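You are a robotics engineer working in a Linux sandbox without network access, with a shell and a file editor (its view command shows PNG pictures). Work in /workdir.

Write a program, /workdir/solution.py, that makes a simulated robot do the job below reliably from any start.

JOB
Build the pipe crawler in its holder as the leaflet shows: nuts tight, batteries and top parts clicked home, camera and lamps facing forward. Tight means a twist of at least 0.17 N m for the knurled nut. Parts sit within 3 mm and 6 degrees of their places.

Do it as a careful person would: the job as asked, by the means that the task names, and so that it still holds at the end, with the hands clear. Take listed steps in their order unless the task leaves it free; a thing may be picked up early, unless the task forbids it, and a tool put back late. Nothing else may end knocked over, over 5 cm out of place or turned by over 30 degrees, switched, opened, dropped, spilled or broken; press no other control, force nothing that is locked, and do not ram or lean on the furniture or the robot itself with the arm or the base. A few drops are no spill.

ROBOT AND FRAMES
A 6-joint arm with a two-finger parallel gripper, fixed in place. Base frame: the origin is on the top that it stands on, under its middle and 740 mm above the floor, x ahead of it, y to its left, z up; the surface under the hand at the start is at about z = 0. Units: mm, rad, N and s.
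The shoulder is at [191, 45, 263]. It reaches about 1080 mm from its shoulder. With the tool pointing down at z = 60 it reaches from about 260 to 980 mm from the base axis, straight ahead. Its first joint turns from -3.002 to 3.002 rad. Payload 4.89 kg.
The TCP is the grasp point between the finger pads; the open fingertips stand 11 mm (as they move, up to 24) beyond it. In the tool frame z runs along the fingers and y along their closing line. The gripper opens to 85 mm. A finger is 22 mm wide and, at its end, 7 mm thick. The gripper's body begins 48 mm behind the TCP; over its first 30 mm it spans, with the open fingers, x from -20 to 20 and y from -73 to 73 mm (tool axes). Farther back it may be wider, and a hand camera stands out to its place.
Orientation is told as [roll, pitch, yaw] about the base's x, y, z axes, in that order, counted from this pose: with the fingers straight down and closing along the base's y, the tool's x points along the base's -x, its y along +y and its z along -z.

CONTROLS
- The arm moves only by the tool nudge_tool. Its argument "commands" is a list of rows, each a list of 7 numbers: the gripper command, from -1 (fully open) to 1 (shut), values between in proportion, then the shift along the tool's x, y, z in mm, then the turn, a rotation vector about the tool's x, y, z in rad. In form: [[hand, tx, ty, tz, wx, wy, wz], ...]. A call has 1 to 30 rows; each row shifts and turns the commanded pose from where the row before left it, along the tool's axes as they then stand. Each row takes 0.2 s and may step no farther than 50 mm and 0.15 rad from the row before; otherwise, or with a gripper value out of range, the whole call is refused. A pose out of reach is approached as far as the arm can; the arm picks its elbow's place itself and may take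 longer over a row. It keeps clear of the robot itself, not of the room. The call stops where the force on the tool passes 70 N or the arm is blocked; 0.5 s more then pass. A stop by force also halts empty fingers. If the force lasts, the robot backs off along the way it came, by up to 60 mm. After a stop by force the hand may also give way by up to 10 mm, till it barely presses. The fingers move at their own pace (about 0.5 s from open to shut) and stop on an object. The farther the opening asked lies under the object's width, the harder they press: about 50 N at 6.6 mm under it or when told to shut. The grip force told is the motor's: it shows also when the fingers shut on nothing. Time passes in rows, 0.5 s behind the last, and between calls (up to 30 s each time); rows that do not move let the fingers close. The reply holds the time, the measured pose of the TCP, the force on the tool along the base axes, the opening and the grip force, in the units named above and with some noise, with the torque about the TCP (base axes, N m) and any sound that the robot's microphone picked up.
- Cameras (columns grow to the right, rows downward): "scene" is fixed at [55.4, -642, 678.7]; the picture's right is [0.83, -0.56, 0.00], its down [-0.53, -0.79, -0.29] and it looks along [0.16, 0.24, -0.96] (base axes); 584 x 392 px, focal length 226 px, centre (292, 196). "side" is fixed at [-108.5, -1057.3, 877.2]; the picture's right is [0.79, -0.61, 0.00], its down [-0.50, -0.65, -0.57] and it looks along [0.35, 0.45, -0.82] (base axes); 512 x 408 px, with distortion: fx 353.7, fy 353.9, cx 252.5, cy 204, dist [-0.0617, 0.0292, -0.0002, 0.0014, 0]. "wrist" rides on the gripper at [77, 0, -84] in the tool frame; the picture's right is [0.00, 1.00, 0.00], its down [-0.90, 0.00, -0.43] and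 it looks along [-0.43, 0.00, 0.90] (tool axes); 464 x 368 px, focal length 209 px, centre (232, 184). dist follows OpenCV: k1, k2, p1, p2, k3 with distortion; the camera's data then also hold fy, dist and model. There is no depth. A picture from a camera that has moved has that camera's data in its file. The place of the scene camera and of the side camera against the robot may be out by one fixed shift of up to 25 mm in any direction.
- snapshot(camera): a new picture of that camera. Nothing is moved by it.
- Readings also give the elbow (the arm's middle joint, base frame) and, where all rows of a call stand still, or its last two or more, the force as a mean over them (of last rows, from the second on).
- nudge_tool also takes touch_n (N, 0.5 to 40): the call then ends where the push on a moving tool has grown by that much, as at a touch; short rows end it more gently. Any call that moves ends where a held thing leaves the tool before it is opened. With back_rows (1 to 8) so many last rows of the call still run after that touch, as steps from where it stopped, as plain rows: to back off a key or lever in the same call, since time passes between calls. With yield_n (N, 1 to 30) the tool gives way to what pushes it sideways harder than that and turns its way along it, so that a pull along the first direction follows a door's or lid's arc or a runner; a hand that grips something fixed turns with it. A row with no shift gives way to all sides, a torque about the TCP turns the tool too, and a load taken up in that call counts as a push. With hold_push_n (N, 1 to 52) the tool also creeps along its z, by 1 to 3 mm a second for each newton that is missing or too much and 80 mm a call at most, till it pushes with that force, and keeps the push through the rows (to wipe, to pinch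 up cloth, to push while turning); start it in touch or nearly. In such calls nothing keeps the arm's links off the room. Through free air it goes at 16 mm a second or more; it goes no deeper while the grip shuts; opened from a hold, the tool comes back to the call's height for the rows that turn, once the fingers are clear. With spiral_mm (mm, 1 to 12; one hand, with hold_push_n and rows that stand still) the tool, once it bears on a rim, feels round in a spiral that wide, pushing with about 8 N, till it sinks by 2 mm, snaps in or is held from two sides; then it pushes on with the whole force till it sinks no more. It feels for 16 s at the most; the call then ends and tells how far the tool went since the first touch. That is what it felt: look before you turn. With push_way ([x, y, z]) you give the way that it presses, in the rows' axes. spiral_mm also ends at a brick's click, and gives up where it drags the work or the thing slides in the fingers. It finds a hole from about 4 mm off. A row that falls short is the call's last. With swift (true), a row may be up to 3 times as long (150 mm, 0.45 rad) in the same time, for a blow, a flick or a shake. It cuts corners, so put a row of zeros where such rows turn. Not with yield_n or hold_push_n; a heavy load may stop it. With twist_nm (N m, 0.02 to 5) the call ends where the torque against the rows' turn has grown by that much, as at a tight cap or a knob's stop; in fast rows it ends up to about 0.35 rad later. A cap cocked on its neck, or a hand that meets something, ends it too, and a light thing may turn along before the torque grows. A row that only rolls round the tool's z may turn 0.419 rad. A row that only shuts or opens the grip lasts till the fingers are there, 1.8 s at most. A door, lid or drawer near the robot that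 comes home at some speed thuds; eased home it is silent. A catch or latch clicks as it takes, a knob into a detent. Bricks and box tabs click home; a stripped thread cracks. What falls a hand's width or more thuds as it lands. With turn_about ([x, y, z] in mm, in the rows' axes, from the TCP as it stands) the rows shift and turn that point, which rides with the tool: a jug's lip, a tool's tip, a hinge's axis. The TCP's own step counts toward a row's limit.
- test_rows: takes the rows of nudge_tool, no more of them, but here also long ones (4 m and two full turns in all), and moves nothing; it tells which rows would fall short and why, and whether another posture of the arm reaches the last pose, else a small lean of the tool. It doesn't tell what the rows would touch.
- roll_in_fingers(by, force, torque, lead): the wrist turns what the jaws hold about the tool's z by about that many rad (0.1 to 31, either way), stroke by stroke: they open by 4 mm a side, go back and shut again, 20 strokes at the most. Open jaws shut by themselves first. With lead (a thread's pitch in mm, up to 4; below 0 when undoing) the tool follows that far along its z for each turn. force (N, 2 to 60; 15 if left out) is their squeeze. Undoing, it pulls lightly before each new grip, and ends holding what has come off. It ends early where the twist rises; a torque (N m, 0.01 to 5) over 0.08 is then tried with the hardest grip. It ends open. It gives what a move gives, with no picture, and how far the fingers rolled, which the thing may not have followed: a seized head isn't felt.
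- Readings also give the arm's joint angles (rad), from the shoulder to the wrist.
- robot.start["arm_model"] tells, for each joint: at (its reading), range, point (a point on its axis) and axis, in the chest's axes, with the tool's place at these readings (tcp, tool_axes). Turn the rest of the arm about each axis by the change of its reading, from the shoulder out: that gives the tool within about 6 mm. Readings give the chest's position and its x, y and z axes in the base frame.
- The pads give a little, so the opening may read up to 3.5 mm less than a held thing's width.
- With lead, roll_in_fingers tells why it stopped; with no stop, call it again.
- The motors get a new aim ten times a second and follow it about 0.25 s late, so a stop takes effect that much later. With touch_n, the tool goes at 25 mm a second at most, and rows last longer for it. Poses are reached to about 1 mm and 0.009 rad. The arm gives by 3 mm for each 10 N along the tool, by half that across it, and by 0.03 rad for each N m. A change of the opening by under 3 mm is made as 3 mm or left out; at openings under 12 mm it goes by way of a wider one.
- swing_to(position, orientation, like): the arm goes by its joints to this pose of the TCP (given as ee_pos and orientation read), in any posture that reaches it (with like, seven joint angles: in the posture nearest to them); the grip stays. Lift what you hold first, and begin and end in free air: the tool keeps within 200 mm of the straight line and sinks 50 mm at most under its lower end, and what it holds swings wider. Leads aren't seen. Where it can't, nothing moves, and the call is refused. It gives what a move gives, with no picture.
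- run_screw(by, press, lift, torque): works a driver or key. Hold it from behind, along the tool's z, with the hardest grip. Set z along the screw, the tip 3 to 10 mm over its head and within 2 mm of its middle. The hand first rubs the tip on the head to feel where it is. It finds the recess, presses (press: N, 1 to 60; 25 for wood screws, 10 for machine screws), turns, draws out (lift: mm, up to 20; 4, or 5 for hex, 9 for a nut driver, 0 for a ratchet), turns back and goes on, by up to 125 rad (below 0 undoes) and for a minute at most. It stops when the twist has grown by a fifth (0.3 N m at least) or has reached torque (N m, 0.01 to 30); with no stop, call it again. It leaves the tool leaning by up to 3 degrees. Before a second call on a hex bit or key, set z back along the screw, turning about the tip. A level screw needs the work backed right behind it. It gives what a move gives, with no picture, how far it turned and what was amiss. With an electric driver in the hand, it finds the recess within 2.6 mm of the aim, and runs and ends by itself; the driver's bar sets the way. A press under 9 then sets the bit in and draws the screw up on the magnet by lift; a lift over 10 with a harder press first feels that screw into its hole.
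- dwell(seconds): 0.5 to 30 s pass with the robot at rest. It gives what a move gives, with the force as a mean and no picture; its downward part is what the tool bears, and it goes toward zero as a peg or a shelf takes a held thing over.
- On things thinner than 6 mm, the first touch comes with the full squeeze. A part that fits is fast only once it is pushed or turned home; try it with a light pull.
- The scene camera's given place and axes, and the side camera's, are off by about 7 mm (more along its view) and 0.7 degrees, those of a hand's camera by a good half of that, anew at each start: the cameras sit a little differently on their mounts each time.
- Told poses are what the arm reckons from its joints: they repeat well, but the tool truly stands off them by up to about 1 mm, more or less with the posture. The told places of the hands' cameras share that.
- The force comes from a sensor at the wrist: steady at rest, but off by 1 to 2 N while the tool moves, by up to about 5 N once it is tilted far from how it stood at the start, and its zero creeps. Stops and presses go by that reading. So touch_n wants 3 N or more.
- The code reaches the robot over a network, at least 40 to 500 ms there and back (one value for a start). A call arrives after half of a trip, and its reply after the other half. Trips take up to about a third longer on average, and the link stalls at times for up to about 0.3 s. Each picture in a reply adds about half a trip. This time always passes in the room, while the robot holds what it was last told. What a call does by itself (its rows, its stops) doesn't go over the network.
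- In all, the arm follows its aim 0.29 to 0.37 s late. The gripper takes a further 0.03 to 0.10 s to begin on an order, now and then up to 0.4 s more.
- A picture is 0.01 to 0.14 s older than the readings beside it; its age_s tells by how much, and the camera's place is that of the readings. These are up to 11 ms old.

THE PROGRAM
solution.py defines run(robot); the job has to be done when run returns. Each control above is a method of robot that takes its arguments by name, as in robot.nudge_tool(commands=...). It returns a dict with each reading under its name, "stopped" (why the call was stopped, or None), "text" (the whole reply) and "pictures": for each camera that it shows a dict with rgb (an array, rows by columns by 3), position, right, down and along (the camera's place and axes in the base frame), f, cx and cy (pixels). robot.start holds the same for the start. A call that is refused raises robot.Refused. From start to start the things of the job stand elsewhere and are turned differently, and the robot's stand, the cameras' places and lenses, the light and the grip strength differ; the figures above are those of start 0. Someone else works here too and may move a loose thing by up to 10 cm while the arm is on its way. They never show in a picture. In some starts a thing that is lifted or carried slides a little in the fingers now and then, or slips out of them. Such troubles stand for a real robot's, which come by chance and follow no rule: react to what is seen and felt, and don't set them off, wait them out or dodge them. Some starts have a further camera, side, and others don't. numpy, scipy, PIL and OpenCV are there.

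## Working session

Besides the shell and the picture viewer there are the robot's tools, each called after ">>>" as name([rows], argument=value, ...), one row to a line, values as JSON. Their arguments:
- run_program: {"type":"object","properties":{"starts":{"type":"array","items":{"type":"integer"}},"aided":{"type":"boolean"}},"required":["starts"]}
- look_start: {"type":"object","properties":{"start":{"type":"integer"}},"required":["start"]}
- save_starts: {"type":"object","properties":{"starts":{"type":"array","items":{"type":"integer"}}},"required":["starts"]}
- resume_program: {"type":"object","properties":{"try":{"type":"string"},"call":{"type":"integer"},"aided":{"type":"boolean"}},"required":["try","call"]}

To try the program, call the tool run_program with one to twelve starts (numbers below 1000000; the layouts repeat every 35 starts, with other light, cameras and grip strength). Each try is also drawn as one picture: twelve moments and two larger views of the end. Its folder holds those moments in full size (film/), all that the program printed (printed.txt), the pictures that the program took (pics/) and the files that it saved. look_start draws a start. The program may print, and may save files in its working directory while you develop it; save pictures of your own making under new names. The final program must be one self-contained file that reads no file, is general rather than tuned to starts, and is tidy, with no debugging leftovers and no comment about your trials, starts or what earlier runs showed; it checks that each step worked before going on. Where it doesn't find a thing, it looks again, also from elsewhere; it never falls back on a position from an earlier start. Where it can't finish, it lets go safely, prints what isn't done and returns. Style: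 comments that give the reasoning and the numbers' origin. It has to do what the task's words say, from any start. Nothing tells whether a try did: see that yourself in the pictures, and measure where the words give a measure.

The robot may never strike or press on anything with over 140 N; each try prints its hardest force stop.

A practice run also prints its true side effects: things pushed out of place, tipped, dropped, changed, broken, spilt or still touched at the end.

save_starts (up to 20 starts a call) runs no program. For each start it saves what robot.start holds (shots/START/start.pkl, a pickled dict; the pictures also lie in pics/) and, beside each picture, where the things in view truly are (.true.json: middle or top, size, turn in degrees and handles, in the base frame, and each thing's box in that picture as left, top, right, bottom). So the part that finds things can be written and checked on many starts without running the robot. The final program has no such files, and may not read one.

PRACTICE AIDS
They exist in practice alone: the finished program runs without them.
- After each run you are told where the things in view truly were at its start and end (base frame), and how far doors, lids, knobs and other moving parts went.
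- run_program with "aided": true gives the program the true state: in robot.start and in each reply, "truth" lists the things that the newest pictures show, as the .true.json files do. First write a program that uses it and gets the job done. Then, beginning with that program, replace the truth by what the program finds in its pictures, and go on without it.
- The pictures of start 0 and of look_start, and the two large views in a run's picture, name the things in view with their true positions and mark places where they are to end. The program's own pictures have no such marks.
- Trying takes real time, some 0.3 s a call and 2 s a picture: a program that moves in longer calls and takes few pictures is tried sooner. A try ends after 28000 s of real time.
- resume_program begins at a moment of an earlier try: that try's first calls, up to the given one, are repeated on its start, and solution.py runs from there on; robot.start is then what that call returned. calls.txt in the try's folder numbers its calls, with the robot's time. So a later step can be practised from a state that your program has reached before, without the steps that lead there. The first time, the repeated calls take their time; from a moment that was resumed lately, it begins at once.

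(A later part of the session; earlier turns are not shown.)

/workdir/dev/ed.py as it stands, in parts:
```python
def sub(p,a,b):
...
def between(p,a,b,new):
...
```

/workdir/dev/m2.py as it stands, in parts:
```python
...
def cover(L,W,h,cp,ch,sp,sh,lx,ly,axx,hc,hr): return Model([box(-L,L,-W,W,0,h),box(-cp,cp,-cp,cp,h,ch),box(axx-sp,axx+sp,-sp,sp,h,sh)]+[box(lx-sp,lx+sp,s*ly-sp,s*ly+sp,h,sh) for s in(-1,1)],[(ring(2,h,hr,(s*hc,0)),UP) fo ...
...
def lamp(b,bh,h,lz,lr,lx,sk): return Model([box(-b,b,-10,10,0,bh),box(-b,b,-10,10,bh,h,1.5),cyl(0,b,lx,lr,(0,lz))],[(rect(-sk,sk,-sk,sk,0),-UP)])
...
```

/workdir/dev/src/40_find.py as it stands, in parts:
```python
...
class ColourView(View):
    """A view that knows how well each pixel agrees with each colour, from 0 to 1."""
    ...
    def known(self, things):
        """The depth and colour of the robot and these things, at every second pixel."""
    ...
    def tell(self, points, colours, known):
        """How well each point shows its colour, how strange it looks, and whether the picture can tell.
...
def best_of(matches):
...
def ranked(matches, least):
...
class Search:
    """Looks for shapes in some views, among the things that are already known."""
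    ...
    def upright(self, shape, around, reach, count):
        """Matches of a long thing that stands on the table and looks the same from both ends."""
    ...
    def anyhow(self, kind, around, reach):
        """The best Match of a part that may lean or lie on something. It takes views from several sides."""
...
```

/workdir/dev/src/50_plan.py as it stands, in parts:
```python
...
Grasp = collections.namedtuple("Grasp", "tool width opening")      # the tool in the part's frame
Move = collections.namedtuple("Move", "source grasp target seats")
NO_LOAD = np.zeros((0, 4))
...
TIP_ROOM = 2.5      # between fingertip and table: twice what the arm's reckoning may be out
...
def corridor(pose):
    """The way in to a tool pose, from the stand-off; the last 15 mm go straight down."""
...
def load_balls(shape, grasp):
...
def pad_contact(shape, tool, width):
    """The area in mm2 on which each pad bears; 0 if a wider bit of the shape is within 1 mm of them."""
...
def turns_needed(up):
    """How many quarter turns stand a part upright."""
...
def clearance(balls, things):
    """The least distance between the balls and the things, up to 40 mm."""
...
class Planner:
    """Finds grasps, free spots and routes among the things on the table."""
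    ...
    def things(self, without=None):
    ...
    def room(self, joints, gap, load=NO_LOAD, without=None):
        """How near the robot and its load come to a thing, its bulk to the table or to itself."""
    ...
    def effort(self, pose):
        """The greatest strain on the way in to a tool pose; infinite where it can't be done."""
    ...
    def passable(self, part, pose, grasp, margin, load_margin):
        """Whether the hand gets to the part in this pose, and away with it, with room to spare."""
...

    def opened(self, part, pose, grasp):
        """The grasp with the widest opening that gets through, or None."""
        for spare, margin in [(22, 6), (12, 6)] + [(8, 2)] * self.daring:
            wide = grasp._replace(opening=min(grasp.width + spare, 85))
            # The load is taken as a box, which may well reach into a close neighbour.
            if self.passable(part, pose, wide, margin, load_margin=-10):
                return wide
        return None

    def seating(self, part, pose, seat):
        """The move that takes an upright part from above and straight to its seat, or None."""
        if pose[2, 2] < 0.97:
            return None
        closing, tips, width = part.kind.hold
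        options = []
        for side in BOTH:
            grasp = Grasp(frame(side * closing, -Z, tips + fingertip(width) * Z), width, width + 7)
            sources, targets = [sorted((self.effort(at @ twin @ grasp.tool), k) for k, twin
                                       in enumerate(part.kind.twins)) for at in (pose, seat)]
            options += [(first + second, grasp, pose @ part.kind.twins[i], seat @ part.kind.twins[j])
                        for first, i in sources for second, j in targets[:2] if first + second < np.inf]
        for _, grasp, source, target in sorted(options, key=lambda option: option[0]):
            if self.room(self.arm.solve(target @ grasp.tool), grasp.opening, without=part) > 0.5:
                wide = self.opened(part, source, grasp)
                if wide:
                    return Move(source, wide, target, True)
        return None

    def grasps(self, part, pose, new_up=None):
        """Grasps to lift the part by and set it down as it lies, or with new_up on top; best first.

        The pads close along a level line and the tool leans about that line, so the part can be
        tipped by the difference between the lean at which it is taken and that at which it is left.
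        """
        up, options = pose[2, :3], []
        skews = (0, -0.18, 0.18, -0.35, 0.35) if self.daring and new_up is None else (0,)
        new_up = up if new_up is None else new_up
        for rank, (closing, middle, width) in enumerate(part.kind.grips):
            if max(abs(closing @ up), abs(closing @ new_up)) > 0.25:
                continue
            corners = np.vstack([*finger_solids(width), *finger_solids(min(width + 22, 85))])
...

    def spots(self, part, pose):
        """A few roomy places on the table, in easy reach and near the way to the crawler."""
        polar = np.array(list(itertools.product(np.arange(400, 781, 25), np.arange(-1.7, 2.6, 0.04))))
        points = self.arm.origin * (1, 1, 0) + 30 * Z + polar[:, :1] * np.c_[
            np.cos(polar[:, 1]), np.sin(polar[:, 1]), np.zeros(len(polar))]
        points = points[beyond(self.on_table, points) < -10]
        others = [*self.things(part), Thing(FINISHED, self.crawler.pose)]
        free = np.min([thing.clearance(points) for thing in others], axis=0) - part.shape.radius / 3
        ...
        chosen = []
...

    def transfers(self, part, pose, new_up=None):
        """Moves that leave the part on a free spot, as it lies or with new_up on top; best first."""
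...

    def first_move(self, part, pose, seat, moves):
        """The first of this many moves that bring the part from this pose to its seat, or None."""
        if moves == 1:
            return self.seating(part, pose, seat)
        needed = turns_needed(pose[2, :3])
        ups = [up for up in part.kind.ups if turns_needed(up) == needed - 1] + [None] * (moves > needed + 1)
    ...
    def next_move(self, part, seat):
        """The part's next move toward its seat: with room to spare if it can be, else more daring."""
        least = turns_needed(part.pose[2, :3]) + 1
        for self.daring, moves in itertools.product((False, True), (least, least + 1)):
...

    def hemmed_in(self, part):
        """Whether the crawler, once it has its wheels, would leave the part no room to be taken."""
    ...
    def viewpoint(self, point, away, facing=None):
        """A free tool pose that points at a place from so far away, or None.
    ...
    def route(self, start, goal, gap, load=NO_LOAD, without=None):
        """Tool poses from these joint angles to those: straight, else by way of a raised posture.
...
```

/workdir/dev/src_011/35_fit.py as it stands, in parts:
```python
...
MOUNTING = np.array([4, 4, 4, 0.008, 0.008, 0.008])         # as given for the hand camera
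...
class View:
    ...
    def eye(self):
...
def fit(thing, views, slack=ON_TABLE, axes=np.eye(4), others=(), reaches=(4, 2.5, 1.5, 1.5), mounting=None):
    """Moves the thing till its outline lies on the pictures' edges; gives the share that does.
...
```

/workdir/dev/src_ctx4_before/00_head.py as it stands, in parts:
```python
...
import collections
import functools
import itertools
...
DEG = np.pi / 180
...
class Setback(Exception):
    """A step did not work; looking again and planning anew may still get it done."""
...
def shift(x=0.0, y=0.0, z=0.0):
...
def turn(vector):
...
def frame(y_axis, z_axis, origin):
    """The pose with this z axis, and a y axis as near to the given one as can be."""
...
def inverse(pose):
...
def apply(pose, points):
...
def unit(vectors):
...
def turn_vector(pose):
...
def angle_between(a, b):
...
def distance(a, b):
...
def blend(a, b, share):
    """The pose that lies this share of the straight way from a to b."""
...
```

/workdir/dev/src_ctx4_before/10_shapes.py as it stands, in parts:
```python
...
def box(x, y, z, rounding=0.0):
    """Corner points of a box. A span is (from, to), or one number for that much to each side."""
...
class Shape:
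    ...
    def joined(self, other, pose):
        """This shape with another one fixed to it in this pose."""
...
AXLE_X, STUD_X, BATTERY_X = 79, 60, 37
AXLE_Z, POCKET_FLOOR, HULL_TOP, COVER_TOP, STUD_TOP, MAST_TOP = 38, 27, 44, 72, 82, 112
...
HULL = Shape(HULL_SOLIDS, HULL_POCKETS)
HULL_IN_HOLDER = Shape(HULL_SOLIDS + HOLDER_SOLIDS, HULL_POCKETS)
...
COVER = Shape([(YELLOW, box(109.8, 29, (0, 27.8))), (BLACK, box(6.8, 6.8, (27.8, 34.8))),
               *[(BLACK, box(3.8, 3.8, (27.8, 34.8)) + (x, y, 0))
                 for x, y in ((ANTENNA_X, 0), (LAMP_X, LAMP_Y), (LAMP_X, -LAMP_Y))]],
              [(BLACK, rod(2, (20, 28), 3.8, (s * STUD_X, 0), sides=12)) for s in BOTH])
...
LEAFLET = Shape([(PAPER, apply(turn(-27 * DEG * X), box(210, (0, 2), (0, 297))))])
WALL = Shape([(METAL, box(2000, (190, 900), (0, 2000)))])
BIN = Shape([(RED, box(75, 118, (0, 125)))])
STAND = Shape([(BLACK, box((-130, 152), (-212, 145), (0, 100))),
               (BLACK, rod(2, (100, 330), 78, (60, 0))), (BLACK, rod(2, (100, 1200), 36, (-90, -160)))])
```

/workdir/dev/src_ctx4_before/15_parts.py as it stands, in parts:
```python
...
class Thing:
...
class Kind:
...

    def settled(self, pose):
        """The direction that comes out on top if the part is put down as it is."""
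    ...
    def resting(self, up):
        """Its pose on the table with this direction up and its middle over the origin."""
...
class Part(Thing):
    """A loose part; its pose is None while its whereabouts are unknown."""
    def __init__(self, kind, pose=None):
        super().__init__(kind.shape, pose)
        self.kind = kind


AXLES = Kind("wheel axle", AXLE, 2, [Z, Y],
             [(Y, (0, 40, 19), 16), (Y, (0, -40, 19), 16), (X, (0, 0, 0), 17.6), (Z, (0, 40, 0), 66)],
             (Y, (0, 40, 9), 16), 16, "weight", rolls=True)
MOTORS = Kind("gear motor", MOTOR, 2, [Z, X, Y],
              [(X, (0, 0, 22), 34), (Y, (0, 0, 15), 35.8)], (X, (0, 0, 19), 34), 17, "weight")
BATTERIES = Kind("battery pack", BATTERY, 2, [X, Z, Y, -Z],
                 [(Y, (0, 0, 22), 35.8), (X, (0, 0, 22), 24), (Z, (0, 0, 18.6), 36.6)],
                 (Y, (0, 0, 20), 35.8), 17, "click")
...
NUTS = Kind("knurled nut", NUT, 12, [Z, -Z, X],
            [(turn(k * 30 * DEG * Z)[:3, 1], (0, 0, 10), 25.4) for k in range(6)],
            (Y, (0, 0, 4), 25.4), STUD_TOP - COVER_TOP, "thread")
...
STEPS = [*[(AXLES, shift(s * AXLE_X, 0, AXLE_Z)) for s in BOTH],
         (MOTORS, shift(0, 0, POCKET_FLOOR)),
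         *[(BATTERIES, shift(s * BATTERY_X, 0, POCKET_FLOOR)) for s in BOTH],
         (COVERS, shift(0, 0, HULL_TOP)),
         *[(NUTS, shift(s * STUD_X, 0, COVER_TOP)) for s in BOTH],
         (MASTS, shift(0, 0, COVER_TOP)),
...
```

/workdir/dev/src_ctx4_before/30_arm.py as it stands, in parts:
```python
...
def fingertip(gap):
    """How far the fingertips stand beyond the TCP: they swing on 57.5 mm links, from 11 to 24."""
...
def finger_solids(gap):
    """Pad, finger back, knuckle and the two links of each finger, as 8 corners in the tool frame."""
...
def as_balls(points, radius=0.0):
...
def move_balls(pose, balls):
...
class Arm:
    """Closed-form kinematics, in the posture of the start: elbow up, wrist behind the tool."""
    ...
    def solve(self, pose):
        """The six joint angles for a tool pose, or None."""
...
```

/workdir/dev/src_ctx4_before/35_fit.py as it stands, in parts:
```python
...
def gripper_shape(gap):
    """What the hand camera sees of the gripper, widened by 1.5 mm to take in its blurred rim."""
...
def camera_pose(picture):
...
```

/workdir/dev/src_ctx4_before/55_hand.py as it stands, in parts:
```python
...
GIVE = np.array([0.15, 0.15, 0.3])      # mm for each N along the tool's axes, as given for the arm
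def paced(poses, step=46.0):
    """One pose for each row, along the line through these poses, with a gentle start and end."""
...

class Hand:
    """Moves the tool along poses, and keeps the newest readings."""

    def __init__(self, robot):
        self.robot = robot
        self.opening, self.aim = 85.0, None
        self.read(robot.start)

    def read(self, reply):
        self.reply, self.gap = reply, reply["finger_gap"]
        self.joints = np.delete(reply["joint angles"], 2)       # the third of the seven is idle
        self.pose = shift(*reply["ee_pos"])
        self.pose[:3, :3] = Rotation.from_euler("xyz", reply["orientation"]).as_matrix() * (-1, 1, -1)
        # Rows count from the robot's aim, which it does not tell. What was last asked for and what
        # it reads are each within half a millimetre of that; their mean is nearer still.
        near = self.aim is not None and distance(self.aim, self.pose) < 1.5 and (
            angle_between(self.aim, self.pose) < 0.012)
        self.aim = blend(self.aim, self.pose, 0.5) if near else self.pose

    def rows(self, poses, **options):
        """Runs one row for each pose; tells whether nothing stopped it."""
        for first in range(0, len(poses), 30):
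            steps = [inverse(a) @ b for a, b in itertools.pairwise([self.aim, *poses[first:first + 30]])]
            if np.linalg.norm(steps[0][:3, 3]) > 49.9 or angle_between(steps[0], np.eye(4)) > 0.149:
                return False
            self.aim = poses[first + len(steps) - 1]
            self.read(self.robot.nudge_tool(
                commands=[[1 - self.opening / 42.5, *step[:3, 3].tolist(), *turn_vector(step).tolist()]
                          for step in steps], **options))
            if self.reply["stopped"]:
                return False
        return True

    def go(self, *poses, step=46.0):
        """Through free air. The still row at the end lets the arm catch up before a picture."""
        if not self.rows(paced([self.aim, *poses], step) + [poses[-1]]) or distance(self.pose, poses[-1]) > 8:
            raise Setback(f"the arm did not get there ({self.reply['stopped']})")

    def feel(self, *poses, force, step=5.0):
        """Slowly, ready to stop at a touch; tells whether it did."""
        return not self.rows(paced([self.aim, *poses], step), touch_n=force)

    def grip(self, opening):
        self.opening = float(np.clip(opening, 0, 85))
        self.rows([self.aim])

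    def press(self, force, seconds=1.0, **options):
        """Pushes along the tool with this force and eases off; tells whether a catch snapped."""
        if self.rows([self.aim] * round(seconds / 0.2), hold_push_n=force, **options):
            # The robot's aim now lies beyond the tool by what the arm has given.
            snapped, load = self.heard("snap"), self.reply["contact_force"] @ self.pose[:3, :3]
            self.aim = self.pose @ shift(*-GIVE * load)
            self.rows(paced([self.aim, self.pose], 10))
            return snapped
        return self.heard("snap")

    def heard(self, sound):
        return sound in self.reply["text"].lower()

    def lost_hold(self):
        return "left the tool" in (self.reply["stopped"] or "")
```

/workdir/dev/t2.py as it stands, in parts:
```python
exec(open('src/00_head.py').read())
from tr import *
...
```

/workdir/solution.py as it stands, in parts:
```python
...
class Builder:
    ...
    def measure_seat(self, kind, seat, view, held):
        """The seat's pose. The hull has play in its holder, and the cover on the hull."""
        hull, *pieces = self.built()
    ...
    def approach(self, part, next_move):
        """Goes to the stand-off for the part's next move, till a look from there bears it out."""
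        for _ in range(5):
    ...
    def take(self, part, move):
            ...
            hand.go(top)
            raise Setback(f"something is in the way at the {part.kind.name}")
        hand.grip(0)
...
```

```bash
cd /workdir/dev; cat > /tmp/e.py <<'EOF'
from ed import *
P='src/50_plan.py'
between(P,'Move = collections','NO_LOAD','''# The part's poses before and after; its seat in the hull's frame, if it goes there; and whether it
# is lodged there already and only has to go deeper.
Move = collections.namedtuple("Move", "source grasp target seat lodged", defaults=(None, False))
''')
between(P,'    def opened(self','    def spots(self','''    def opened(self, part, pose, grasp):
        """The grasp with the widest opening that gets through, or None."""
        # The load is taken as a box, which may well reach into a close neighbour.
        overlap = min(0, clearance(move_balls(pose @ grasp.tool, load_balls(part.shape, grasp)), self.things(part)))
        for spare, margin in [(22, 6), (12, 6)] + [(8, 2)] * self.daring:
            wide = grasp._replace(opening=min(grasp.width + spare, 85))
            if self.passable(part, pose, wide, margin, overlap - 8):
                return wide
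        return None

    def seating(self, part, pose, seat):
        """The move that takes an upright part from above and straight to its seat, or None."""
        if pose[2, 2] < 0.97:
            return None
        kind, goal, options = part.kind, self.crawler.pose @ seat, []
        closing, tips, width = kind.hold
        for side in BOTH:
            grasp = Grasp(frame(side * closing, -Z, tips + fingertip(width) * Z), width, width + 7)
            sources, targets = [sorted((self.effort(at @ twin @ grasp.tool), k) for k, twin
                                       in enumerate(kind.twins)) for at in (pose, goal)]
            options += [(first + second, grasp, pose @ kind.twins[i], goal @ kind.twins[j])
                        for first, i in sources for second, j in targets[:2] if first + second < np.inf]
        offset = pose[:3, 3] - goal[:3, 3]
        lodged = np.hypot(*offset[:2]) < 3.5 and offset[2] < kind.entry - 1 and kind.askew(pose, goal) < 16 * DEG
        for _, grasp, source, target in sorted(options, key=lambda option: option[0]):
            if self.room(self.arm.solve(target @ grasp.tool), grasp.opening, without=part) > 0.5:
                if lodged:
                    return Move(shift(z=max(offset[2], 0)) @ target, grasp, target, seat, True)
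                wide = self.opened(part, source, grasp)
                if wide:
                    return Move(source, wide, target, seat)
        return None

    def grasps(self, part, pose, new_up=None):
        """Grasps to lift the part by and set it down as it lies, or with new_up on top; best first.

        The tool leans about the line along which the pads close, so the part can be tipped by the
        difference between the lean at which it is taken and that at which it is left.
        """
        up, options = pose[2, :3], []
        skews = (0, -0.18, 0.18, -0.35, 0.35) if self.daring and new_up is None else (0,)
        new_up = part.kind.settled(pose) if new_up is None else new_up
        for rank, (closing, middle, width) in enumerate(part.kind.grips):
            if abs(closing @ up) > (0.8 if self.daring else 0.4) or abs(closing @ new_up) > 0.25:
                continue
            corners = np.vstack([*finger_solids(width), *finger_solids(min(width + 22, 85))])
            for side, lean, skew in itertools.product(BOTH, np.arange(-70, 71, 7) * DEG, skews):
                line = apply(turn(skew * up), closing)
                top = unit(up - line * (line @ up))
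                back = np.cos(lean) * top + np.sin(lean) * np.cross(line, top)
                if min(back @ up, back @ new_up) < np.cos(71 * DEG):
                    continue
                # The pads reach half their width past the middle, unless the table is in the way.
                tool = frame(side * line, -back, middle) @ shift(z=11 - fingertip(width))
                for way in (up, new_up):
                    lowest = (apply(tool, corners) @ way).min() - (part.shape.points @ way).min()
                    tool = shift(*unit(way - line * (line @ way)) * max(0, TIP_ROOM - lowest)) @ tool
                area = pad_contact(part.shape, tool, width) if skew == 0 else 50
                if area >= 30:
                    cost = self.effort(pose @ tool) + 0.15 * rank + 5 * abs(skew) + 40 / area - back @ (up + new_up)
                    options.append((cost, Grasp(tool, width + 20 * abs(skew), 85)))
        for cost, grasp in sorted(options, key=lambda option: option[0]):
            grasp = cost < np.inf and self.opened(part, pose, grasp)
            if grasp:
                yield grasp

''')
between(P,'    def transfers(self','    def first_move','''    def landings(self, part, pose, grasp, up):
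        """Moves that leave the part, held by this grasp, on a free spot with this side up; best first."""
        targets = [(0.3 * rank, spot @ turn(yaw * DEG * Z) @ part.kind.resting(up))
                   for rank, spot in enumerate(self.spots(part, pose)) for yaw in range(0, 360, 30)]
        costs = [cost + self.effort(target @ grasp.tool) + 0.1 * angle_between(target, pose) for cost, target in targets]
        for k in np.argsort(costs):
            if costs[k] < np.inf and self.passable(part, targets[k][1], grasp, margin=10, load_margin=20):
                yield Move(pose, grasp, targets[k][1])

    def transfers(self, part, pose, new_up=None):
        """Moves that leave the part on a free spot, as it lies or with new_up on top; best first."""
        up = part.kind.settled(pose) if new_up is None else new_up
        for grasp in itertools.islice(self.grasps(part, pose, new_up), 6):
            yield from itertools.islice(self.landings(part, pose, grasp, up), 6)

''')
sub(P,'needed = turns_needed(pose[2, :3])','needed = turns_needed(part.kind.settled(pose))')
sub(P,'least = turns_needed(part.pose[2, :3]) + 1','least = turns_needed(part.kind.settled(part.pose)) + 1')
sub('src/15_parts.py','(Z, (0, 40, 0), 66)','(X, (0, 40, 0), 66)')
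sub('src/15_parts.py','''    def settled(self''','''    def askew(self, pose, other):
        """The angle between two poses of the part, leaving out turns that make no difference."""
        return min(angle_between(pose @ same, other) for same in self.alike)

    def settled(self''')
sub('src/15_parts.py','''        self.kind = kind
''','''        self.kind = kind
        self.last_place = None      # where to look first once it is lost
''')
H='src/55_hand.py'
between(H,'class Hand:','    def go(self','''class Hand:
    """Moves the tool along poses, and keeps the newest readings."""

    def __init__(self, robot):
        self.robot = robot
        self.opening, self.aim = 85.0, None
        self.held = 0.0     # the gap at which the fingers took hold of what they carry
        self.snaps = 0      # how many catches have been heard
        self.read(robot.start)

    def read(self, reply):
        self.reply, self.gap, self.stopped = reply, reply["finger_gap"], reply["stopped"] or ""
        self.snaps += any(line.startswith("heard") and "snap" in line for line in reply["text"].splitlines())
        self.joints = np.delete(reply["joint angles"], 2)       # the third of the seven is idle
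        self.pose = shift(*reply["ee_pos"])
        self.pose[:3, :3] = Rotation.from_euler("xyz", reply["orientation"]).as_matrix() * (-1, 1, -1)
        # Rows count from the robot's aim, which it does not tell. What was last asked for and what
        # it reads are each within half a millimetre of that; their mean is nearer still.
        near = self.aim is not None and distance(self.aim, self.pose) < 1.5 and (
            angle_between(self.aim, self.pose) < 0.012)
        self.aim = blend(self.aim, self.pose, 0.5) if near else self.pose

    def call(self, control, **arguments):
        try:
            self.read(control(**arguments))
        except self.robot.Refused as refusal:
            self.aim = self.pose
            raise Setback(f"the robot refused: {refusal}") from refusal
        # The pads' give accounts for 3.5 mm at most.
        if self.held and (self.gap < self.held - 4 or "left the tool" in self.stopped):
            self.held = 0.0
            raise Setback("it slipped from the grip")

    def rows(self, poses, **options):
        """Runs one row for each pose; tells whether nothing stopped it."""
        for first in range(0, len(poses), 30):
            steps = [inverse(a) @ b for a, b in itertools.pairwise([self.aim, *poses[first:first + 30]])]
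            self.aim = poses[first + len(steps) - 1]
            self.call(self.robot.nudge_tool, **options, commands=[
                [1 - self.opening / 42.5, *step[:3, 3].tolist(), *turn_vector(step).tolist()] for step in steps])
            if self.stopped:
                return False
        return True

''')
between(H,'    def go(self','','''    def go(self, *poses, step=46.0):
        """Through free air. The still row at the end lets the arm catch up before a picture."""
        if not self.rows(paced([self.aim, *poses], step) + [poses[-1]]) or distance(self.pose, poses[-1]) > 8:
            raise Setback(f"the arm did not get there ({self.stopped})")

    def feel(self, *poses, force=8, step=5.0):
        """Slowly, ready to stop at a touch; tells whether it did."""
        return not self.rows(paced([self.aim, *poses], step), touch_n=force)

    def touch(self, pose):
        """As lightly as the sensor allows, and so slowly that the late stop adds only a few N."""
        return self.feel(pose, force=4, step=1.5)

    def grip(self, opening):
        self.held, self.opening = 0.0, float(np.clip(opening, 0, 85))
        self.rows([self.aim])

    def clasp(self):
        """Shuts the fingers; tells whether something is between them."""
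        self.grip(0)
        self.held = self.gap * (self.gap > 4)
        return self.held > 0

    def press(self, force, seconds=1.0, **options):
        """Pushes along the tool with this force, and eases off."""
        if self.rows([self.aim] * round(seconds / 0.2), hold_push_n=force, **options):
            # The robot's aim now lies beyond the tool by what the arm has given.
            self.aim = self.pose @ shift(*-GIVE * (self.reply["contact_force"] @ self.pose[:3, :3]))
            self.rows(paced([self.aim, self.pose], 10))

    def roll(self, **arguments):
        """Turns what is between the fingers, which open for each new stroke."""
        self.held = 0.0
        self.call(self.robot.roll_in_fingers, **arguments)

    def withdraw(self):
        self.go(*corridor(self.pose)[1::-1], step=25)
''')
EOF
PYTHONPATH=. python3 /tmp/e.py
cat > src/58_look.py <<'EOF'
# -------------------------------------------------------------------------------- looking round

# Places in the hull's frame, in a ring: from 230 mm above them the camera covers the work area twice.
RING = [(-135, 130), (-380, 130), (-380, -160), (-135, -160), (135, -160), (380, -160), (380, 130), (135, 130)]
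PART_HEIGHT = 55    # of the antenna when it stands; only the wheels are a little higher


class Lookout:
    """Takes the hand camera about, and keeps the planner's idea of the table up to date."""

    def __init__(self, robot):
        self.robot, self.hand, self.arm = robot, Hand(robot), Arm(robot.start)
        self.plan = Planner(self.arm, self.hand.pose)
        self.crawler = self.plan.crawler
        self.work = self.hand.pose[:3, 3] * (1, 1, 0)       # the middle of the work, as far as known
        self.camera_in_tool = inverse(self.hand.pose) @ camera_pose(robot.start["pictures"]["wrist"])
        self.camera_error = np.eye(4)

    def travel(self, pose, part=None, grasp=None):
        """Through free air, with the part in the fingers or else with them wide open."""
        goal = self.arm.solve(pose)
        if goal is None:
            raise Setback("out of reach")
        if part is None:
            self.hand.opening = 85
        load = NO_LOAD if part is None else load_balls(part.shape, grasp)
        self.hand.go(*self.plan.route(self.hand.joints, goal, max(self.hand.gap, self.hand.opening), load, part), pose)

    def view(self, picture, error=np.eye(4)):
        robot = [Thing(gripper_shape(round(self.hand.gap)), self.hand.pose), Thing(STAND, np.eye(4))]
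        return ColourView(picture, self.work, error, robot, self.plan.things())

    def look(self):
        return self.view(self.robot.snapshot(camera="wrist")["pictures"]["wrist"], self.camera_error)

    def look_from(self, poses):
        """The views from those of the tool poses that the hand can get to."""
        views = []
        for pose in poses:
            if pose is not None:
                with contextlib.suppress(Setback):
                    self.travel(pose)
                    views.append(self.look())
        return views

    def look_round(self, point, away, sides):
        """Views of a point from several sides, beginning with the one that the camera is on."""
        return self.look_from([self.plan.viewpoint(point, away, apply(turn(2 * np.pi * k / sides * Z), self.hand.pose[:3, 0]))
                               for k in range(sides)])

    def sweep(self, facing=None):
        """Views of the whole work area."""
        return self.look_from(self.plan.viewpoint(apply(self.crawler.pose, np.array([x, y, 0])), 230, facing)
                              for x, y in RING)

    # ------------------------------------------------------------------------ the first survey

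    def survey(self):
        self.find_hull()
        self.find_surroundings()
        self.calibrate()
        self.plan.visited += [apply(self.crawler.pose, np.array([x, y, 0])) for x, y in RING]
        self.plan.loose = [Part(kind) for kind, _ in STEPS]
        for facing in (None, unit(self.work)):
            if any(part.pose is None for part in self.plan.loose):
                self.name_parts(self.sweep(facing))
        self.plan.on_table += [part.middle for part in self.plan.loose if part.pose is not None]

    def find_hull(self):
        """The fixed camera suggests where the hull is, else the hand's; a look from above decides."""
        def overviews():
            yield self.view(self.robot.start["pictures"]["scene"])
            for way in (X, Y, -X, -Y):
                yield from self.look_from([self.plan.viewpoint(self.work + 80 * way, 400, -way)])

        for overview in overviews():
            guesses = ranked(Search([overview], []).upright(HULL_IN_HOLDER, self.work, 550, 6), FAINT)
            self.hand.go(shift(z=max(0, self.plan.clutter + 75 - self.hand.pose[2, 3])) @ self.hand.pose)
            for guess in guesses[:2]:
                place = guess.pose[:3, 3]
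                self.plan.visited.append(place)
                for view in self.look_from([self.plan.viewpoint(place, 340)]):
                    match = best_of(Search([view], []).upright(HULL_IN_HOLDER, place, 120, 2))
                    if match.score > LIKELY:
                        self.crawler.pose, self.work = match.pose, match.pose[:3, 3]
                        self.plan.on_table = list(apply(match.pose, np.vstack([np.zeros(3), box(250, 230, 0)])))
                        return
                self.plan.visited.pop()
        raise Setback("the hull is nowhere to be seen")

    def find_surroundings(self):
        """The leaflet stands behind the work, and the crawler faces to its right as it does on the leaflet."""
        hull, views = self.crawler.pose, []
        places = [hull @ turn(half * np.pi * Z) @ shift(y=200) @ turn(yaw * DEG * Z)
                  for half in (0, 1) for yaw in range(-12, 13, 6)]
        for height in (self.plan.clutter + 70, self.plan.clutter + 150):
            # The camera sees 48 degrees to each side; leaning by 20 more takes in the leaflet's top.
            views += self.look_from(hull @ shift(z=height) @ turn(side * lean * DEG * X) @ frame(side * Y, -Z, np.zeros(3))
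                                    for side in BOTH for lean in (-20, 20))
            search = Search(views, self.plan.things(), on_bench=False)
            leaflet = best_of(search.best(LEAFLET, poses, 380, 20) for poses in (places[:5], places[5:]) if views)
            if leaflet.score > LIKELY:
                break
        if leaflet.score < FAINT:
            raise Setback("the leaflet is nowhere to be seen")
        if apply(inverse(hull), leaflet.pose[:3, 3])[1] < 0:
            self.crawler.pose = hull @ turn(np.pi * Z)
        self.plan.fixed.append(Thing(LEAFLET, leaflet.pose))
        bins = ranked(Search(views, self.plan.things(), on_bench=False).upright(BIN, self.work, 900, 2), FAINT)
        self.plan.fixed += [Thing(WALL, leaflet.pose), *[Thing(BIN, match.pose) for match in bins[:1]]]
        self.plan.clutter = PART_HEIGHT

    def calibrate(self):
        """Finds the hull's exact pose and the camera's true place on the hand together."""
        for away in (120, 160):
            views = self.look_round(self.work + HULL_TOP * Z, away, 4)
            hull = Thing(HULL, self.crawler.pose)
            if len(views) > 2 and fit(hull, views, reaches=(8, 6, 4, 2.5, 1.5, 1.5), mounting=MOUNTING) > 0.4:
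                self.camera_error, self.crawler.pose = inverse(views[0].told) @ views[0].pose, hull.pose
                return
        raise Setback("the hull can't be measured")

    def name_parts(self, views):
        """Shares out the matches, the clearest first: a motor's black side would also pass for a lamp.

        Two like parts that lie close show as one patch; the second shows once the first is known.
        """
        for _ in range(3):
            missing = collections.Counter(part.kind for part in self.plan.loose if part.pose is None)
            search = Search(views, self.plan.things())
            offers = [(match, kind) for kind, count in missing.items()
                      for match in ranked(search.near(kind, self.work, 650, count + 3), LIKELY)]
            for match, kind in sorted(offers, key=lambda offer: -offer[0].score):
                part = next((part for part in self.plan.loose if part.kind is kind and part.pose is None), None)
                core = apply(match.pose, (kind.shape.points + kind.shape.middle) / 2)
                if part and clearance(as_balls(core), self.plan.things()) > 0:
                    part.pose = match.pose
            if not offers:
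                return

    # ----------------------------------------------------------------------------- single parts

    def locate(self, part, least):
        """Measures the part from where the hand is; tells whether it scores that much."""
        search = Search([self.look()], self.plan.things(part))
        expected, other = search.best(part.shape, [part.pose], 8, 2), search.at(part.kind, part.middle)
        match = other if other.score > max(LIKELY, expected.score + SCATTER) else expected
        if match.score > least:
            part.pose = match.pose
        return match.score > least

    def study(self, part, place, reach):
        """The best Match about a place, from close by and from three sides."""
        search = Search(self.look_round(place, 70 + reach, 3), self.plan.things(part))
        match = best_of(search.near(part.kind, place, reach, 2))
        if match.score < CERTAIN:
            leaning = search.anyhow(part.kind, place, reach)
            match = leaning if leaning.score > match.score + 2 * SCATTER else match
        return match

    def leads(self, part):
        """Places at which a lost part may be, each with a reach: ever farther from where it last was."""
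        def likeliest(views, around, reach):
            search = Search(views, self.plan.things(part))
            seeds = search.seeds(part.shape, around, reach, 5, (part.shape.radius / 2, COVER_TOP))
            return [(seed, 60) for seed in sorted(seeds, key=lambda seed: -search.at(part.kind, seed).score)[:2]]

        if part.last_place is not None:
            yield from likeliest(self.look_round(part.last_place * (1, 1, 0), 230, 2), part.last_place, 260)
        for side in BOTH:
            yield apply(self.crawler.pose, np.array([side * STUD_X, 0, HULL_TOP])), 110
        for facing in (None, unit(self.work)):
            yield from likeliest(self.sweep(facing), self.work, 750)

    def find(self, part):
        """Looks for a part that is lost."""
        best = NO_MATCH
        for place, reach in self.leads(part):
            best = best_of([best, self.study(part, place, reach)])
            if best.score > LIKELY:
                break
        if best.score < FAINT:
            raise Setback("it is nowhere to be seen")
        part.pose = best.pose


EOF
cat > src/60_job.py <<'EOF'
# -------------------------------------------------------------------------------------- the job

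NUT_TORQUE = 0.25       # N m: half as much again as the 0.17 asked for, against the sensor's error
NUT_LEAD = 1.0          # mm a turn, as on an M6 stud
CLICK_FORCE = 50        # the stiffest push fit takes 45 N
SLIDE = 5               # mm that a part may have slid down in the fingers
IN_HOLDER = np.array([1, 1, 0.3, 0.002, 0.002, 0.01])       # the play of hull and cover
IN_SEAT = np.array([2, 2, 3, 0.05, 0.05, 0.1])


class Builder(Lookout):
    def __init__(self, robot):
        super().__init__(robot)
        self.fitted = []            # the steps that are done

    def pieces(self):
        return [Thing(kind.shape, self.crawler.pose @ seat) for kind, seat in self.fitted]

    # ---------------------------------------------------------------------- taking and leaving

    def approach(self, part, next_move):
        """Goes to the stand-off for the part's next move, till a look from there bears it out."""
        least = LIKELY
        for _ in range(8):
            if part.pose is None:
                self.find(part)
                least = FAINT
            move = next_move()
            if move is None:
                return None
            start, goal = [pose @ move.grasp.tool for pose in (move.source, move.target)]
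            try:
                self.plan.route(self.arm.solve(corridor(start)[0]), self.arm.solve(corridor(goal)[0]),
                                move.grasp.width, load_balls(part.shape, move.grasp), part)
                self.travel(corridor(start)[0])
            except Setback:
                self.plan.barred.append(start)
                continue
            planned = part.pose
            if move.lodged:
                return move
            if not self.locate(part, least):
                part.lose(part.middle)
                continue
            source = part.pose @ inverse(planned) @ move.source
            if (distance(source, move.source) < 15 and angle_between(source, move.source) < 0.3
                    and self.plan.passable(part, source, move.grasp, 1.5, -np.inf)):
                return move._replace(source=source)
        raise Setback("no look bears out where it is")

    def take(self, move):
        hand, (top, low, end) = self.hand, corridor(move.source @ move.grasp.tool)
        hand.opening = move.grasp.opening
        blocked = hand.feel(top, low, end) and distance(hand.pose, end) > 3
        # The pads give by up to 3.5 mm; a wider gap means a corner or something else between them.
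        if blocked or not hand.clasp() or not -5 < hand.gap - move.grasp.width < 4:
            self.plan.barred.append(end)
            hand.grip(move.grasp.opening)
            raise Setback("something is in the way" if blocked else "the fingers missed it")
        if not move.lodged:
            hand.withdraw()

    def let_go(self, opening):
        self.hand.grip(opening)
        self.hand.withdraw()

    def set_down(self, part, move):
        hand, end = self.hand, move.target @ move.grasp.tool
        self.travel(corridor(end)[0], part, move.grasp)
        if hand.feel(corridor(end)[1], shift(z=SLIDE + 4) @ end):
            self.plan.barred.append(end)
            raise Setback("the spot is not free")
        hand.touch(shift(z=-SLIDE - 4) @ end)
        self.let_go(min(move.grasp.opening, hand.gap + 16))
        part.pose = move.target

    def recover(self, part, move):
        """Ends with the hand empty and clear, and the part's pose in doubt."""
        hand = self.hand
        for _ in range(3):
            with contextlib.suppress(Setback):
                holding = hand.opening == 0 and hand.clasp()
                part.lose(hand.pose[:3, 3])
                hand.withdraw()
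                if not holding:
                    return
                for landing in itertools.islice(self.plan.landings(part, move.source, move.grasp, move.target[2, :3]), 1):
                    self.set_down(part, landing)
                    part.lose(part.middle)
                    return
        self.put_away()

    def put_away(self):
        """Lowers whatever is in the fingers till it bears, lets go and draws back."""
        hand = self.hand
        with contextlib.suppress(Setback):
            if hand.opening == 0 and hand.clasp():
                hand.feel(shift(z=-hand.pose[2, 3]) @ hand.pose)
        with contextlib.suppress(Setback):
            self.let_go(hand.gap + 12)

    # --------------------------------------------------------------------------------- fitting

    def measure_seat(self, kind, seat, held):
        """The seat's pose. The hull has play in its holder, and the cover on the hull."""
        hull, pieces = Thing(HULL, self.crawler.pose), self.pieces()
        base = hull if kind is NUTS else next((piece for piece in pieces if piece.shape is COVER), hull)
        expected = base.pose
        others = [held, *[piece for piece in pieces if piece is not base]]
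        if fit(base, [self.look()], IN_HOLDER, others=others, reaches=(3, 2, 1.5)) < 0.4:
            return self.crawler.pose @ seat
        moved = base.pose @ inverse(expected) @ self.crawler.pose
        if base is hull:
            self.crawler.pose = moved
        return moved @ seat

    def lower_in(self, end):
        """A part that its weight holds. A light push takes it past a chamfer, a spiral past a rim."""
        hand = self.hand
        if hand.pose[2, 3] > end[2, 3] + 1:
            hand.press(10, 1 + (hand.pose[2, 3] - end[2, 3]) / 16)      # it creeps at 16 mm a second
        for spiral in (3, 6):
            if hand.pose[2, 3] > end[2, 3] + SLIDE:
                hand.press(12, spiral_mm=spiral)
        if hand.pose[2, 3] > end[2, 3] + SLIDE:
            raise Setback("it does not go in")
        return True

    def click_in(self, end, entry, snaps):
        """Tells whether the catch was heard. The part is only let go of once it is engaged."""
        hand = self.hand
        for spiral in (3, 6):
            if hand.snaps == snaps or hand.pose[2, 3] > end[2, 3] + entry - 2:
                hand.press(CLICK_FORCE, spiral_mm=spiral)
        if hand.snaps == snaps and hand.pose[2, 3] > end[2, 3] + entry - 2:
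            raise Setback("it does not go in")
        if hand.snaps == snaps:
            hand.press(CLICK_FORCE + 2, 2)
        return hand.snaps > snaps

    def screw_on(self, end, entry):
        """Tells whether the nut came tight, and did so down on the cover."""
        hand = self.hand
        # The stud's top 5 mm have no thread. Until the nut has dropped over them, it must be held.
        over_stud = max(end[2, 3] + entry, hand.pose[2, 3]) - 3
        for spiral in (3, 6):
            hand.press(8, spiral_mm=spiral)
            if hand.pose[2, 3] < over_stud:
                break
        else:
            raise Setback("it does not go on the stud")
        for _ in range(6):
            hand.roll(by=31, force=15, torque=NUT_TORQUE, lead=NUT_LEAD)
            if hand.stopped:
                break
        return "torque" in hand.stopped

    def in_seat(self, kind, pose, views, others):
        """Whether the views show the part within the 3 mm and 6 degrees that the job allows."""
        match = Search(views, others).best(kind.shape, [pose], 2, 1, IN_SEAT)
        return match.score > FAINT and distance(match.pose, pose) < 3 and kind.askew(match.pose, pose) < 6 * DEG

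    def fit_in(self, part, move):
        hand, kind, snaps = self.hand, part.kind, self.hand.snaps
        target = move.target
        if not move.lodged:
            twin = inverse(self.crawler.pose @ move.seat) @ target
            self.travel(corridor(target @ move.grasp.tool)[0], part, move.grasp)
            target = self.measure_seat(kind, move.seat, Thing(part.shape, hand.pose @ inverse(move.grasp.tool))) @ twin
            if hand.feel(shift(z=kind.entry + SLIDE + 2) @ target @ move.grasp.tool):
                raise Setback("something is in the way over its seat")
        end = target @ move.grasp.tool
        hand.touch(shift(z=-2) @ end)
        if kind.joint == "weight":
            fast = self.lower_in(end)
        elif kind.joint == "click":
            # One that is silent at the second go, too, is taken to have been home already.
            fast = self.click_in(end, kind.entry, snaps) or move.lodged
        else:
            fast = self.screw_on(end, kind.entry)
        self.let_go(move.grasp.width + 8)
        hand.grip(85)
        others, part.pose = self.plan.things(part), target
        if not (self.in_seat(kind, target, [self.look()], others)
                or self.in_seat(kind, target, self.look_round(part.middle, 90, 3), others)):
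            raise Setback("it is not in its seat")
        if fast:
            self.plan.loose.remove(part)
            self.fitted.append((kind, move.seat))
            self.crawler.shape = self.crawler.shape.joined(kind.shape, move.seat)

    # ------------------------------------------------------------------------------- the steps

    def attempt(self, part, next_move):
        """Makes the part's next move, or recovers from trying to. Tells whether there was one."""
        move = None
        try:
            move = self.approach(part, next_move)
            if move is None:
                return False
            self.take(move)
            if move.seat is None:
                self.set_down(part, move)
            else:
                self.fit_in(part, move)
        except Setback as setback:
            print(f"{part.kind.name}: {setback}")
            if move is not None:
                self.recover(part, move)
        return True

    def move_aside(self, part):
        return self.attempt(part, lambda: self.plan.move_aside(part))

    def make_room(self):
        """The wheels reach out past the hull, so what lies there has to go before the axles come."""
        for part in self.plan.loose * 3:
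            if part.pose is not None and not self.plan.lodged_anywhere(part) and self.plan.hemmed_in(part):
                self.move_aside(part)

    def install(self, kind, seat):
        def trouble(part):
            if part.pose is None:
                return 1e4
            return 1e3 * turns_needed(kind.settled(part.pose)) + distance(part.pose, self.crawler.pose @ seat)

        parts = collections.deque(sorted((part for part in self.plan.loose if part.kind is kind), key=trouble))
        for _ in range(14):
            part = parts[0]
            if kind is AXLES:
                self.make_room()
            if not self.attempt(part, lambda: self.plan.next_move(part, seat)):
                # No way to take it: its neighbours go, and what failed before gets another chance.
                any(self.move_aside(other) for other in self.plan.neighbours(part))
                self.plan.barred.clear()
                parts.rotate()
            if part not in self.plan.loose:
                return
        raise Setback(f"giving up on the {kind.name}")

    def inspect(self):
        """A last look at all that shows of the finished crawler."""
        views = self.look_round(self.work + COVER_TOP * Z, 150, 3)
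        hull, pieces = Thing(HULL_IN_HOLDER, self.crawler.pose), self.pieces()
        for (kind, _), piece in zip(self.fitted, pieces):
            others = [hull, *[other for other in pieces if other is not piece]]
            if kind not in (MOTORS, BATTERIES) and not self.in_seat(kind, piece.pose, views, others):
                print(f"the {kind.name} may have shifted in its seat")

    def build(self):
        self.survey()
        for kind, seat in STEPS:
            self.install(kind, seat)
        self.inspect()


def run(robot):
    builder = Builder(robot)
    try:
        builder.build()
        print("the crawler is built")
    except Setback as setback:
        builder.put_away()
        print(f"{setback}; not fitted:", ", ".join(kind.name for kind, _ in STEPS[len(builder.fitted):]))
EOF
cat > /tmp/e.py <<'EOF'
from ed import *
sub('src/00_head.py','import functools','import contextlib\nimport functools')
sub('src/15_parts.py','''        self.last_place = None      # where to look first once it is lost
''','''        self.last_place = None

    def lose(self, place):
        """Forgets the pose, but not where to look first."""
        self.pose, self.last_place = None, place
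''')
sub('src/50_plan.py','''        offset = pose[:3, 3] - goal[:3, 3]
        lodged = np.hypot(*offset[:2]) < 3.5 and offset[2] < kind.entry - 1 and kind.askew(pose, goal) < 16 * DEG
''','')
sub('src/50_plan.py','''                if lodged:
                    return Move(shift(z=max(offset[2], 0)) @ target''','''                if kind.lodged(pose, goal):
                    return Move(shift(z=max(pose[2, 3] - goal[2, 3], 0)) @ target''')
sub('src/15_parts.py','''    def settled(self''','''    def lodged(self, pose, seat):
        """Whether the part has entered this seat, so that a push or a turn may get it home."""
        x, y, z = pose[:3, 3] - seat[:3, 3]
        return np.hypot(x, y) < 3.5 and z < self.entry - 1 and self.askew(pose, seat) < 16 * DEG

    def settled(self''')
sub('src/50_plan.py','''    def hemmed_in(self''','''    def neighbours(self, part):
        """The loose parts that an open hand at this one may meet, the nearest first."""
        gaps = {other: other.clearance(part.middle[None])[0] - part.shape.radius
                for other in self.loose if other is not part and other.pose is not None}
        return [other for other in sorted(gaps, key=gaps.get) if gaps[other] < 73]

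    def hemmed_in(self''')
sub('src/60_job.py','''    def make_room(self):
        """The wheels reach out past the hull, so what lies there has to go before the axles come."""
        for part in self.plan.loose * 3:
            if part.pose is not None and not self.plan.lodged_anywhere(part) and self.plan.hemmed_in(part):''','''    def make_room(self, axle):
        """The wheels reach out past the hull, so what lies there has to go before an axle comes."""
        for part in self.plan.loose * 3:
            if part is not axle and part.pose is not None and self.plan.hemmed_in(part):''')
sub('src/60_job.py','self.make_room()','self.make_room(part)')
EOF
PYTHONPATH=. python3 /tmp/e.py; cat tplan.py
```

```text
exec(open('load.py').read())
H={}
def scene(i,rng=None):
    s=start(i); P=Planner(Arm(s),shift(*s['ee_pos'])); T=truth(i)
    for t in T:
        if t['name']=='crawler hull': P.crawler.pose=truth_pose(t)
        elif t['name']=='crawler leaflet': P.fixed+=[Thing(LEAFLET,truth_pose(t)),Thing(WALL,truth_pose(t))]
        elif t['name'] in KINDS:
            if rng is not None: t=dict(t,yaw=rng.uniform(-180,180))
            k=KINDS[t['name']]; P.loose.append(Part(k,on_table(k.shape,truth_pose(t))))
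    if P.crawler.pose is None: return None,None
    P.on_table=[t.middle for t in [P.crawler,*P.loose]]+list(apply(P.crawler.pose,box(250,230,0)))
    return P,s
if __name__=='__main__':
  rng=np.random.default_rng(int(sys.argv[2])) if len(sys.argv)>2 else None
  for i in eval(sys.argv[1]):
    P,s=scene(i,rng)
    if P is None: print(i,'no hull'); continue
    t0=time.time(); q=np.delete(s['joint angles'],2); log=[]
    for part in P.loose:
        if P.hemmed_in(part):
            m=P.move_aside(part); log.append(f'aside {part.kind.name} {bool(m) or "FAIL"}')
            if m: part.pose=m.target
    for kind,seat in STEPS:
        c=[p for p in P.loose if p.kind is kind]
        if not c: continue
        part=c[0]; n=0
        while True:
            m=P.next_move(part,P.crawler.pose@seat)
            r=P.arm.polar(part.middle)
            if m is None:
                log.append(f'FAIL {kind.name} r={r[0]:.0f} x-az={wrap(np.arctan2(part.pose[1,0],part.pose[0,0])-r[1])/DEG:.0f} n={n}'); break
            n+=1
            if P.daring: log.append('daring '+kind.name)
            try:
                a=P.arm.solve(corridor(m.source@m.grasp.tool)[0]); b=P.arm.solve(corridor(m.target@m.grasp.tool)[0])
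                P.route(q,a,85); P.route(a,b,m.grasp.width,load_balls(part.shape,m.grasp),part); q=b
            except Setback as e: log.append(f'ROUTE {kind.name}')
            e=P.effort(m.source@m.grasp.tool)
            if e>3: log.append(f'eff {kind.name} {e:.1f} r={r[0]:.0f}')
            part.pose=m.target
            if m.seats: break
        P.loose.remove(part); P.crawler.shape=P.crawler.shape.joined(kind.shape,seat); log.append(n)
    print(i,f'{time.time()-t0:.1f}s',''.join(str(x) for x in log if isinstance(x,int)),[x for x in log if isinstance(x,str)],flush=True)
```

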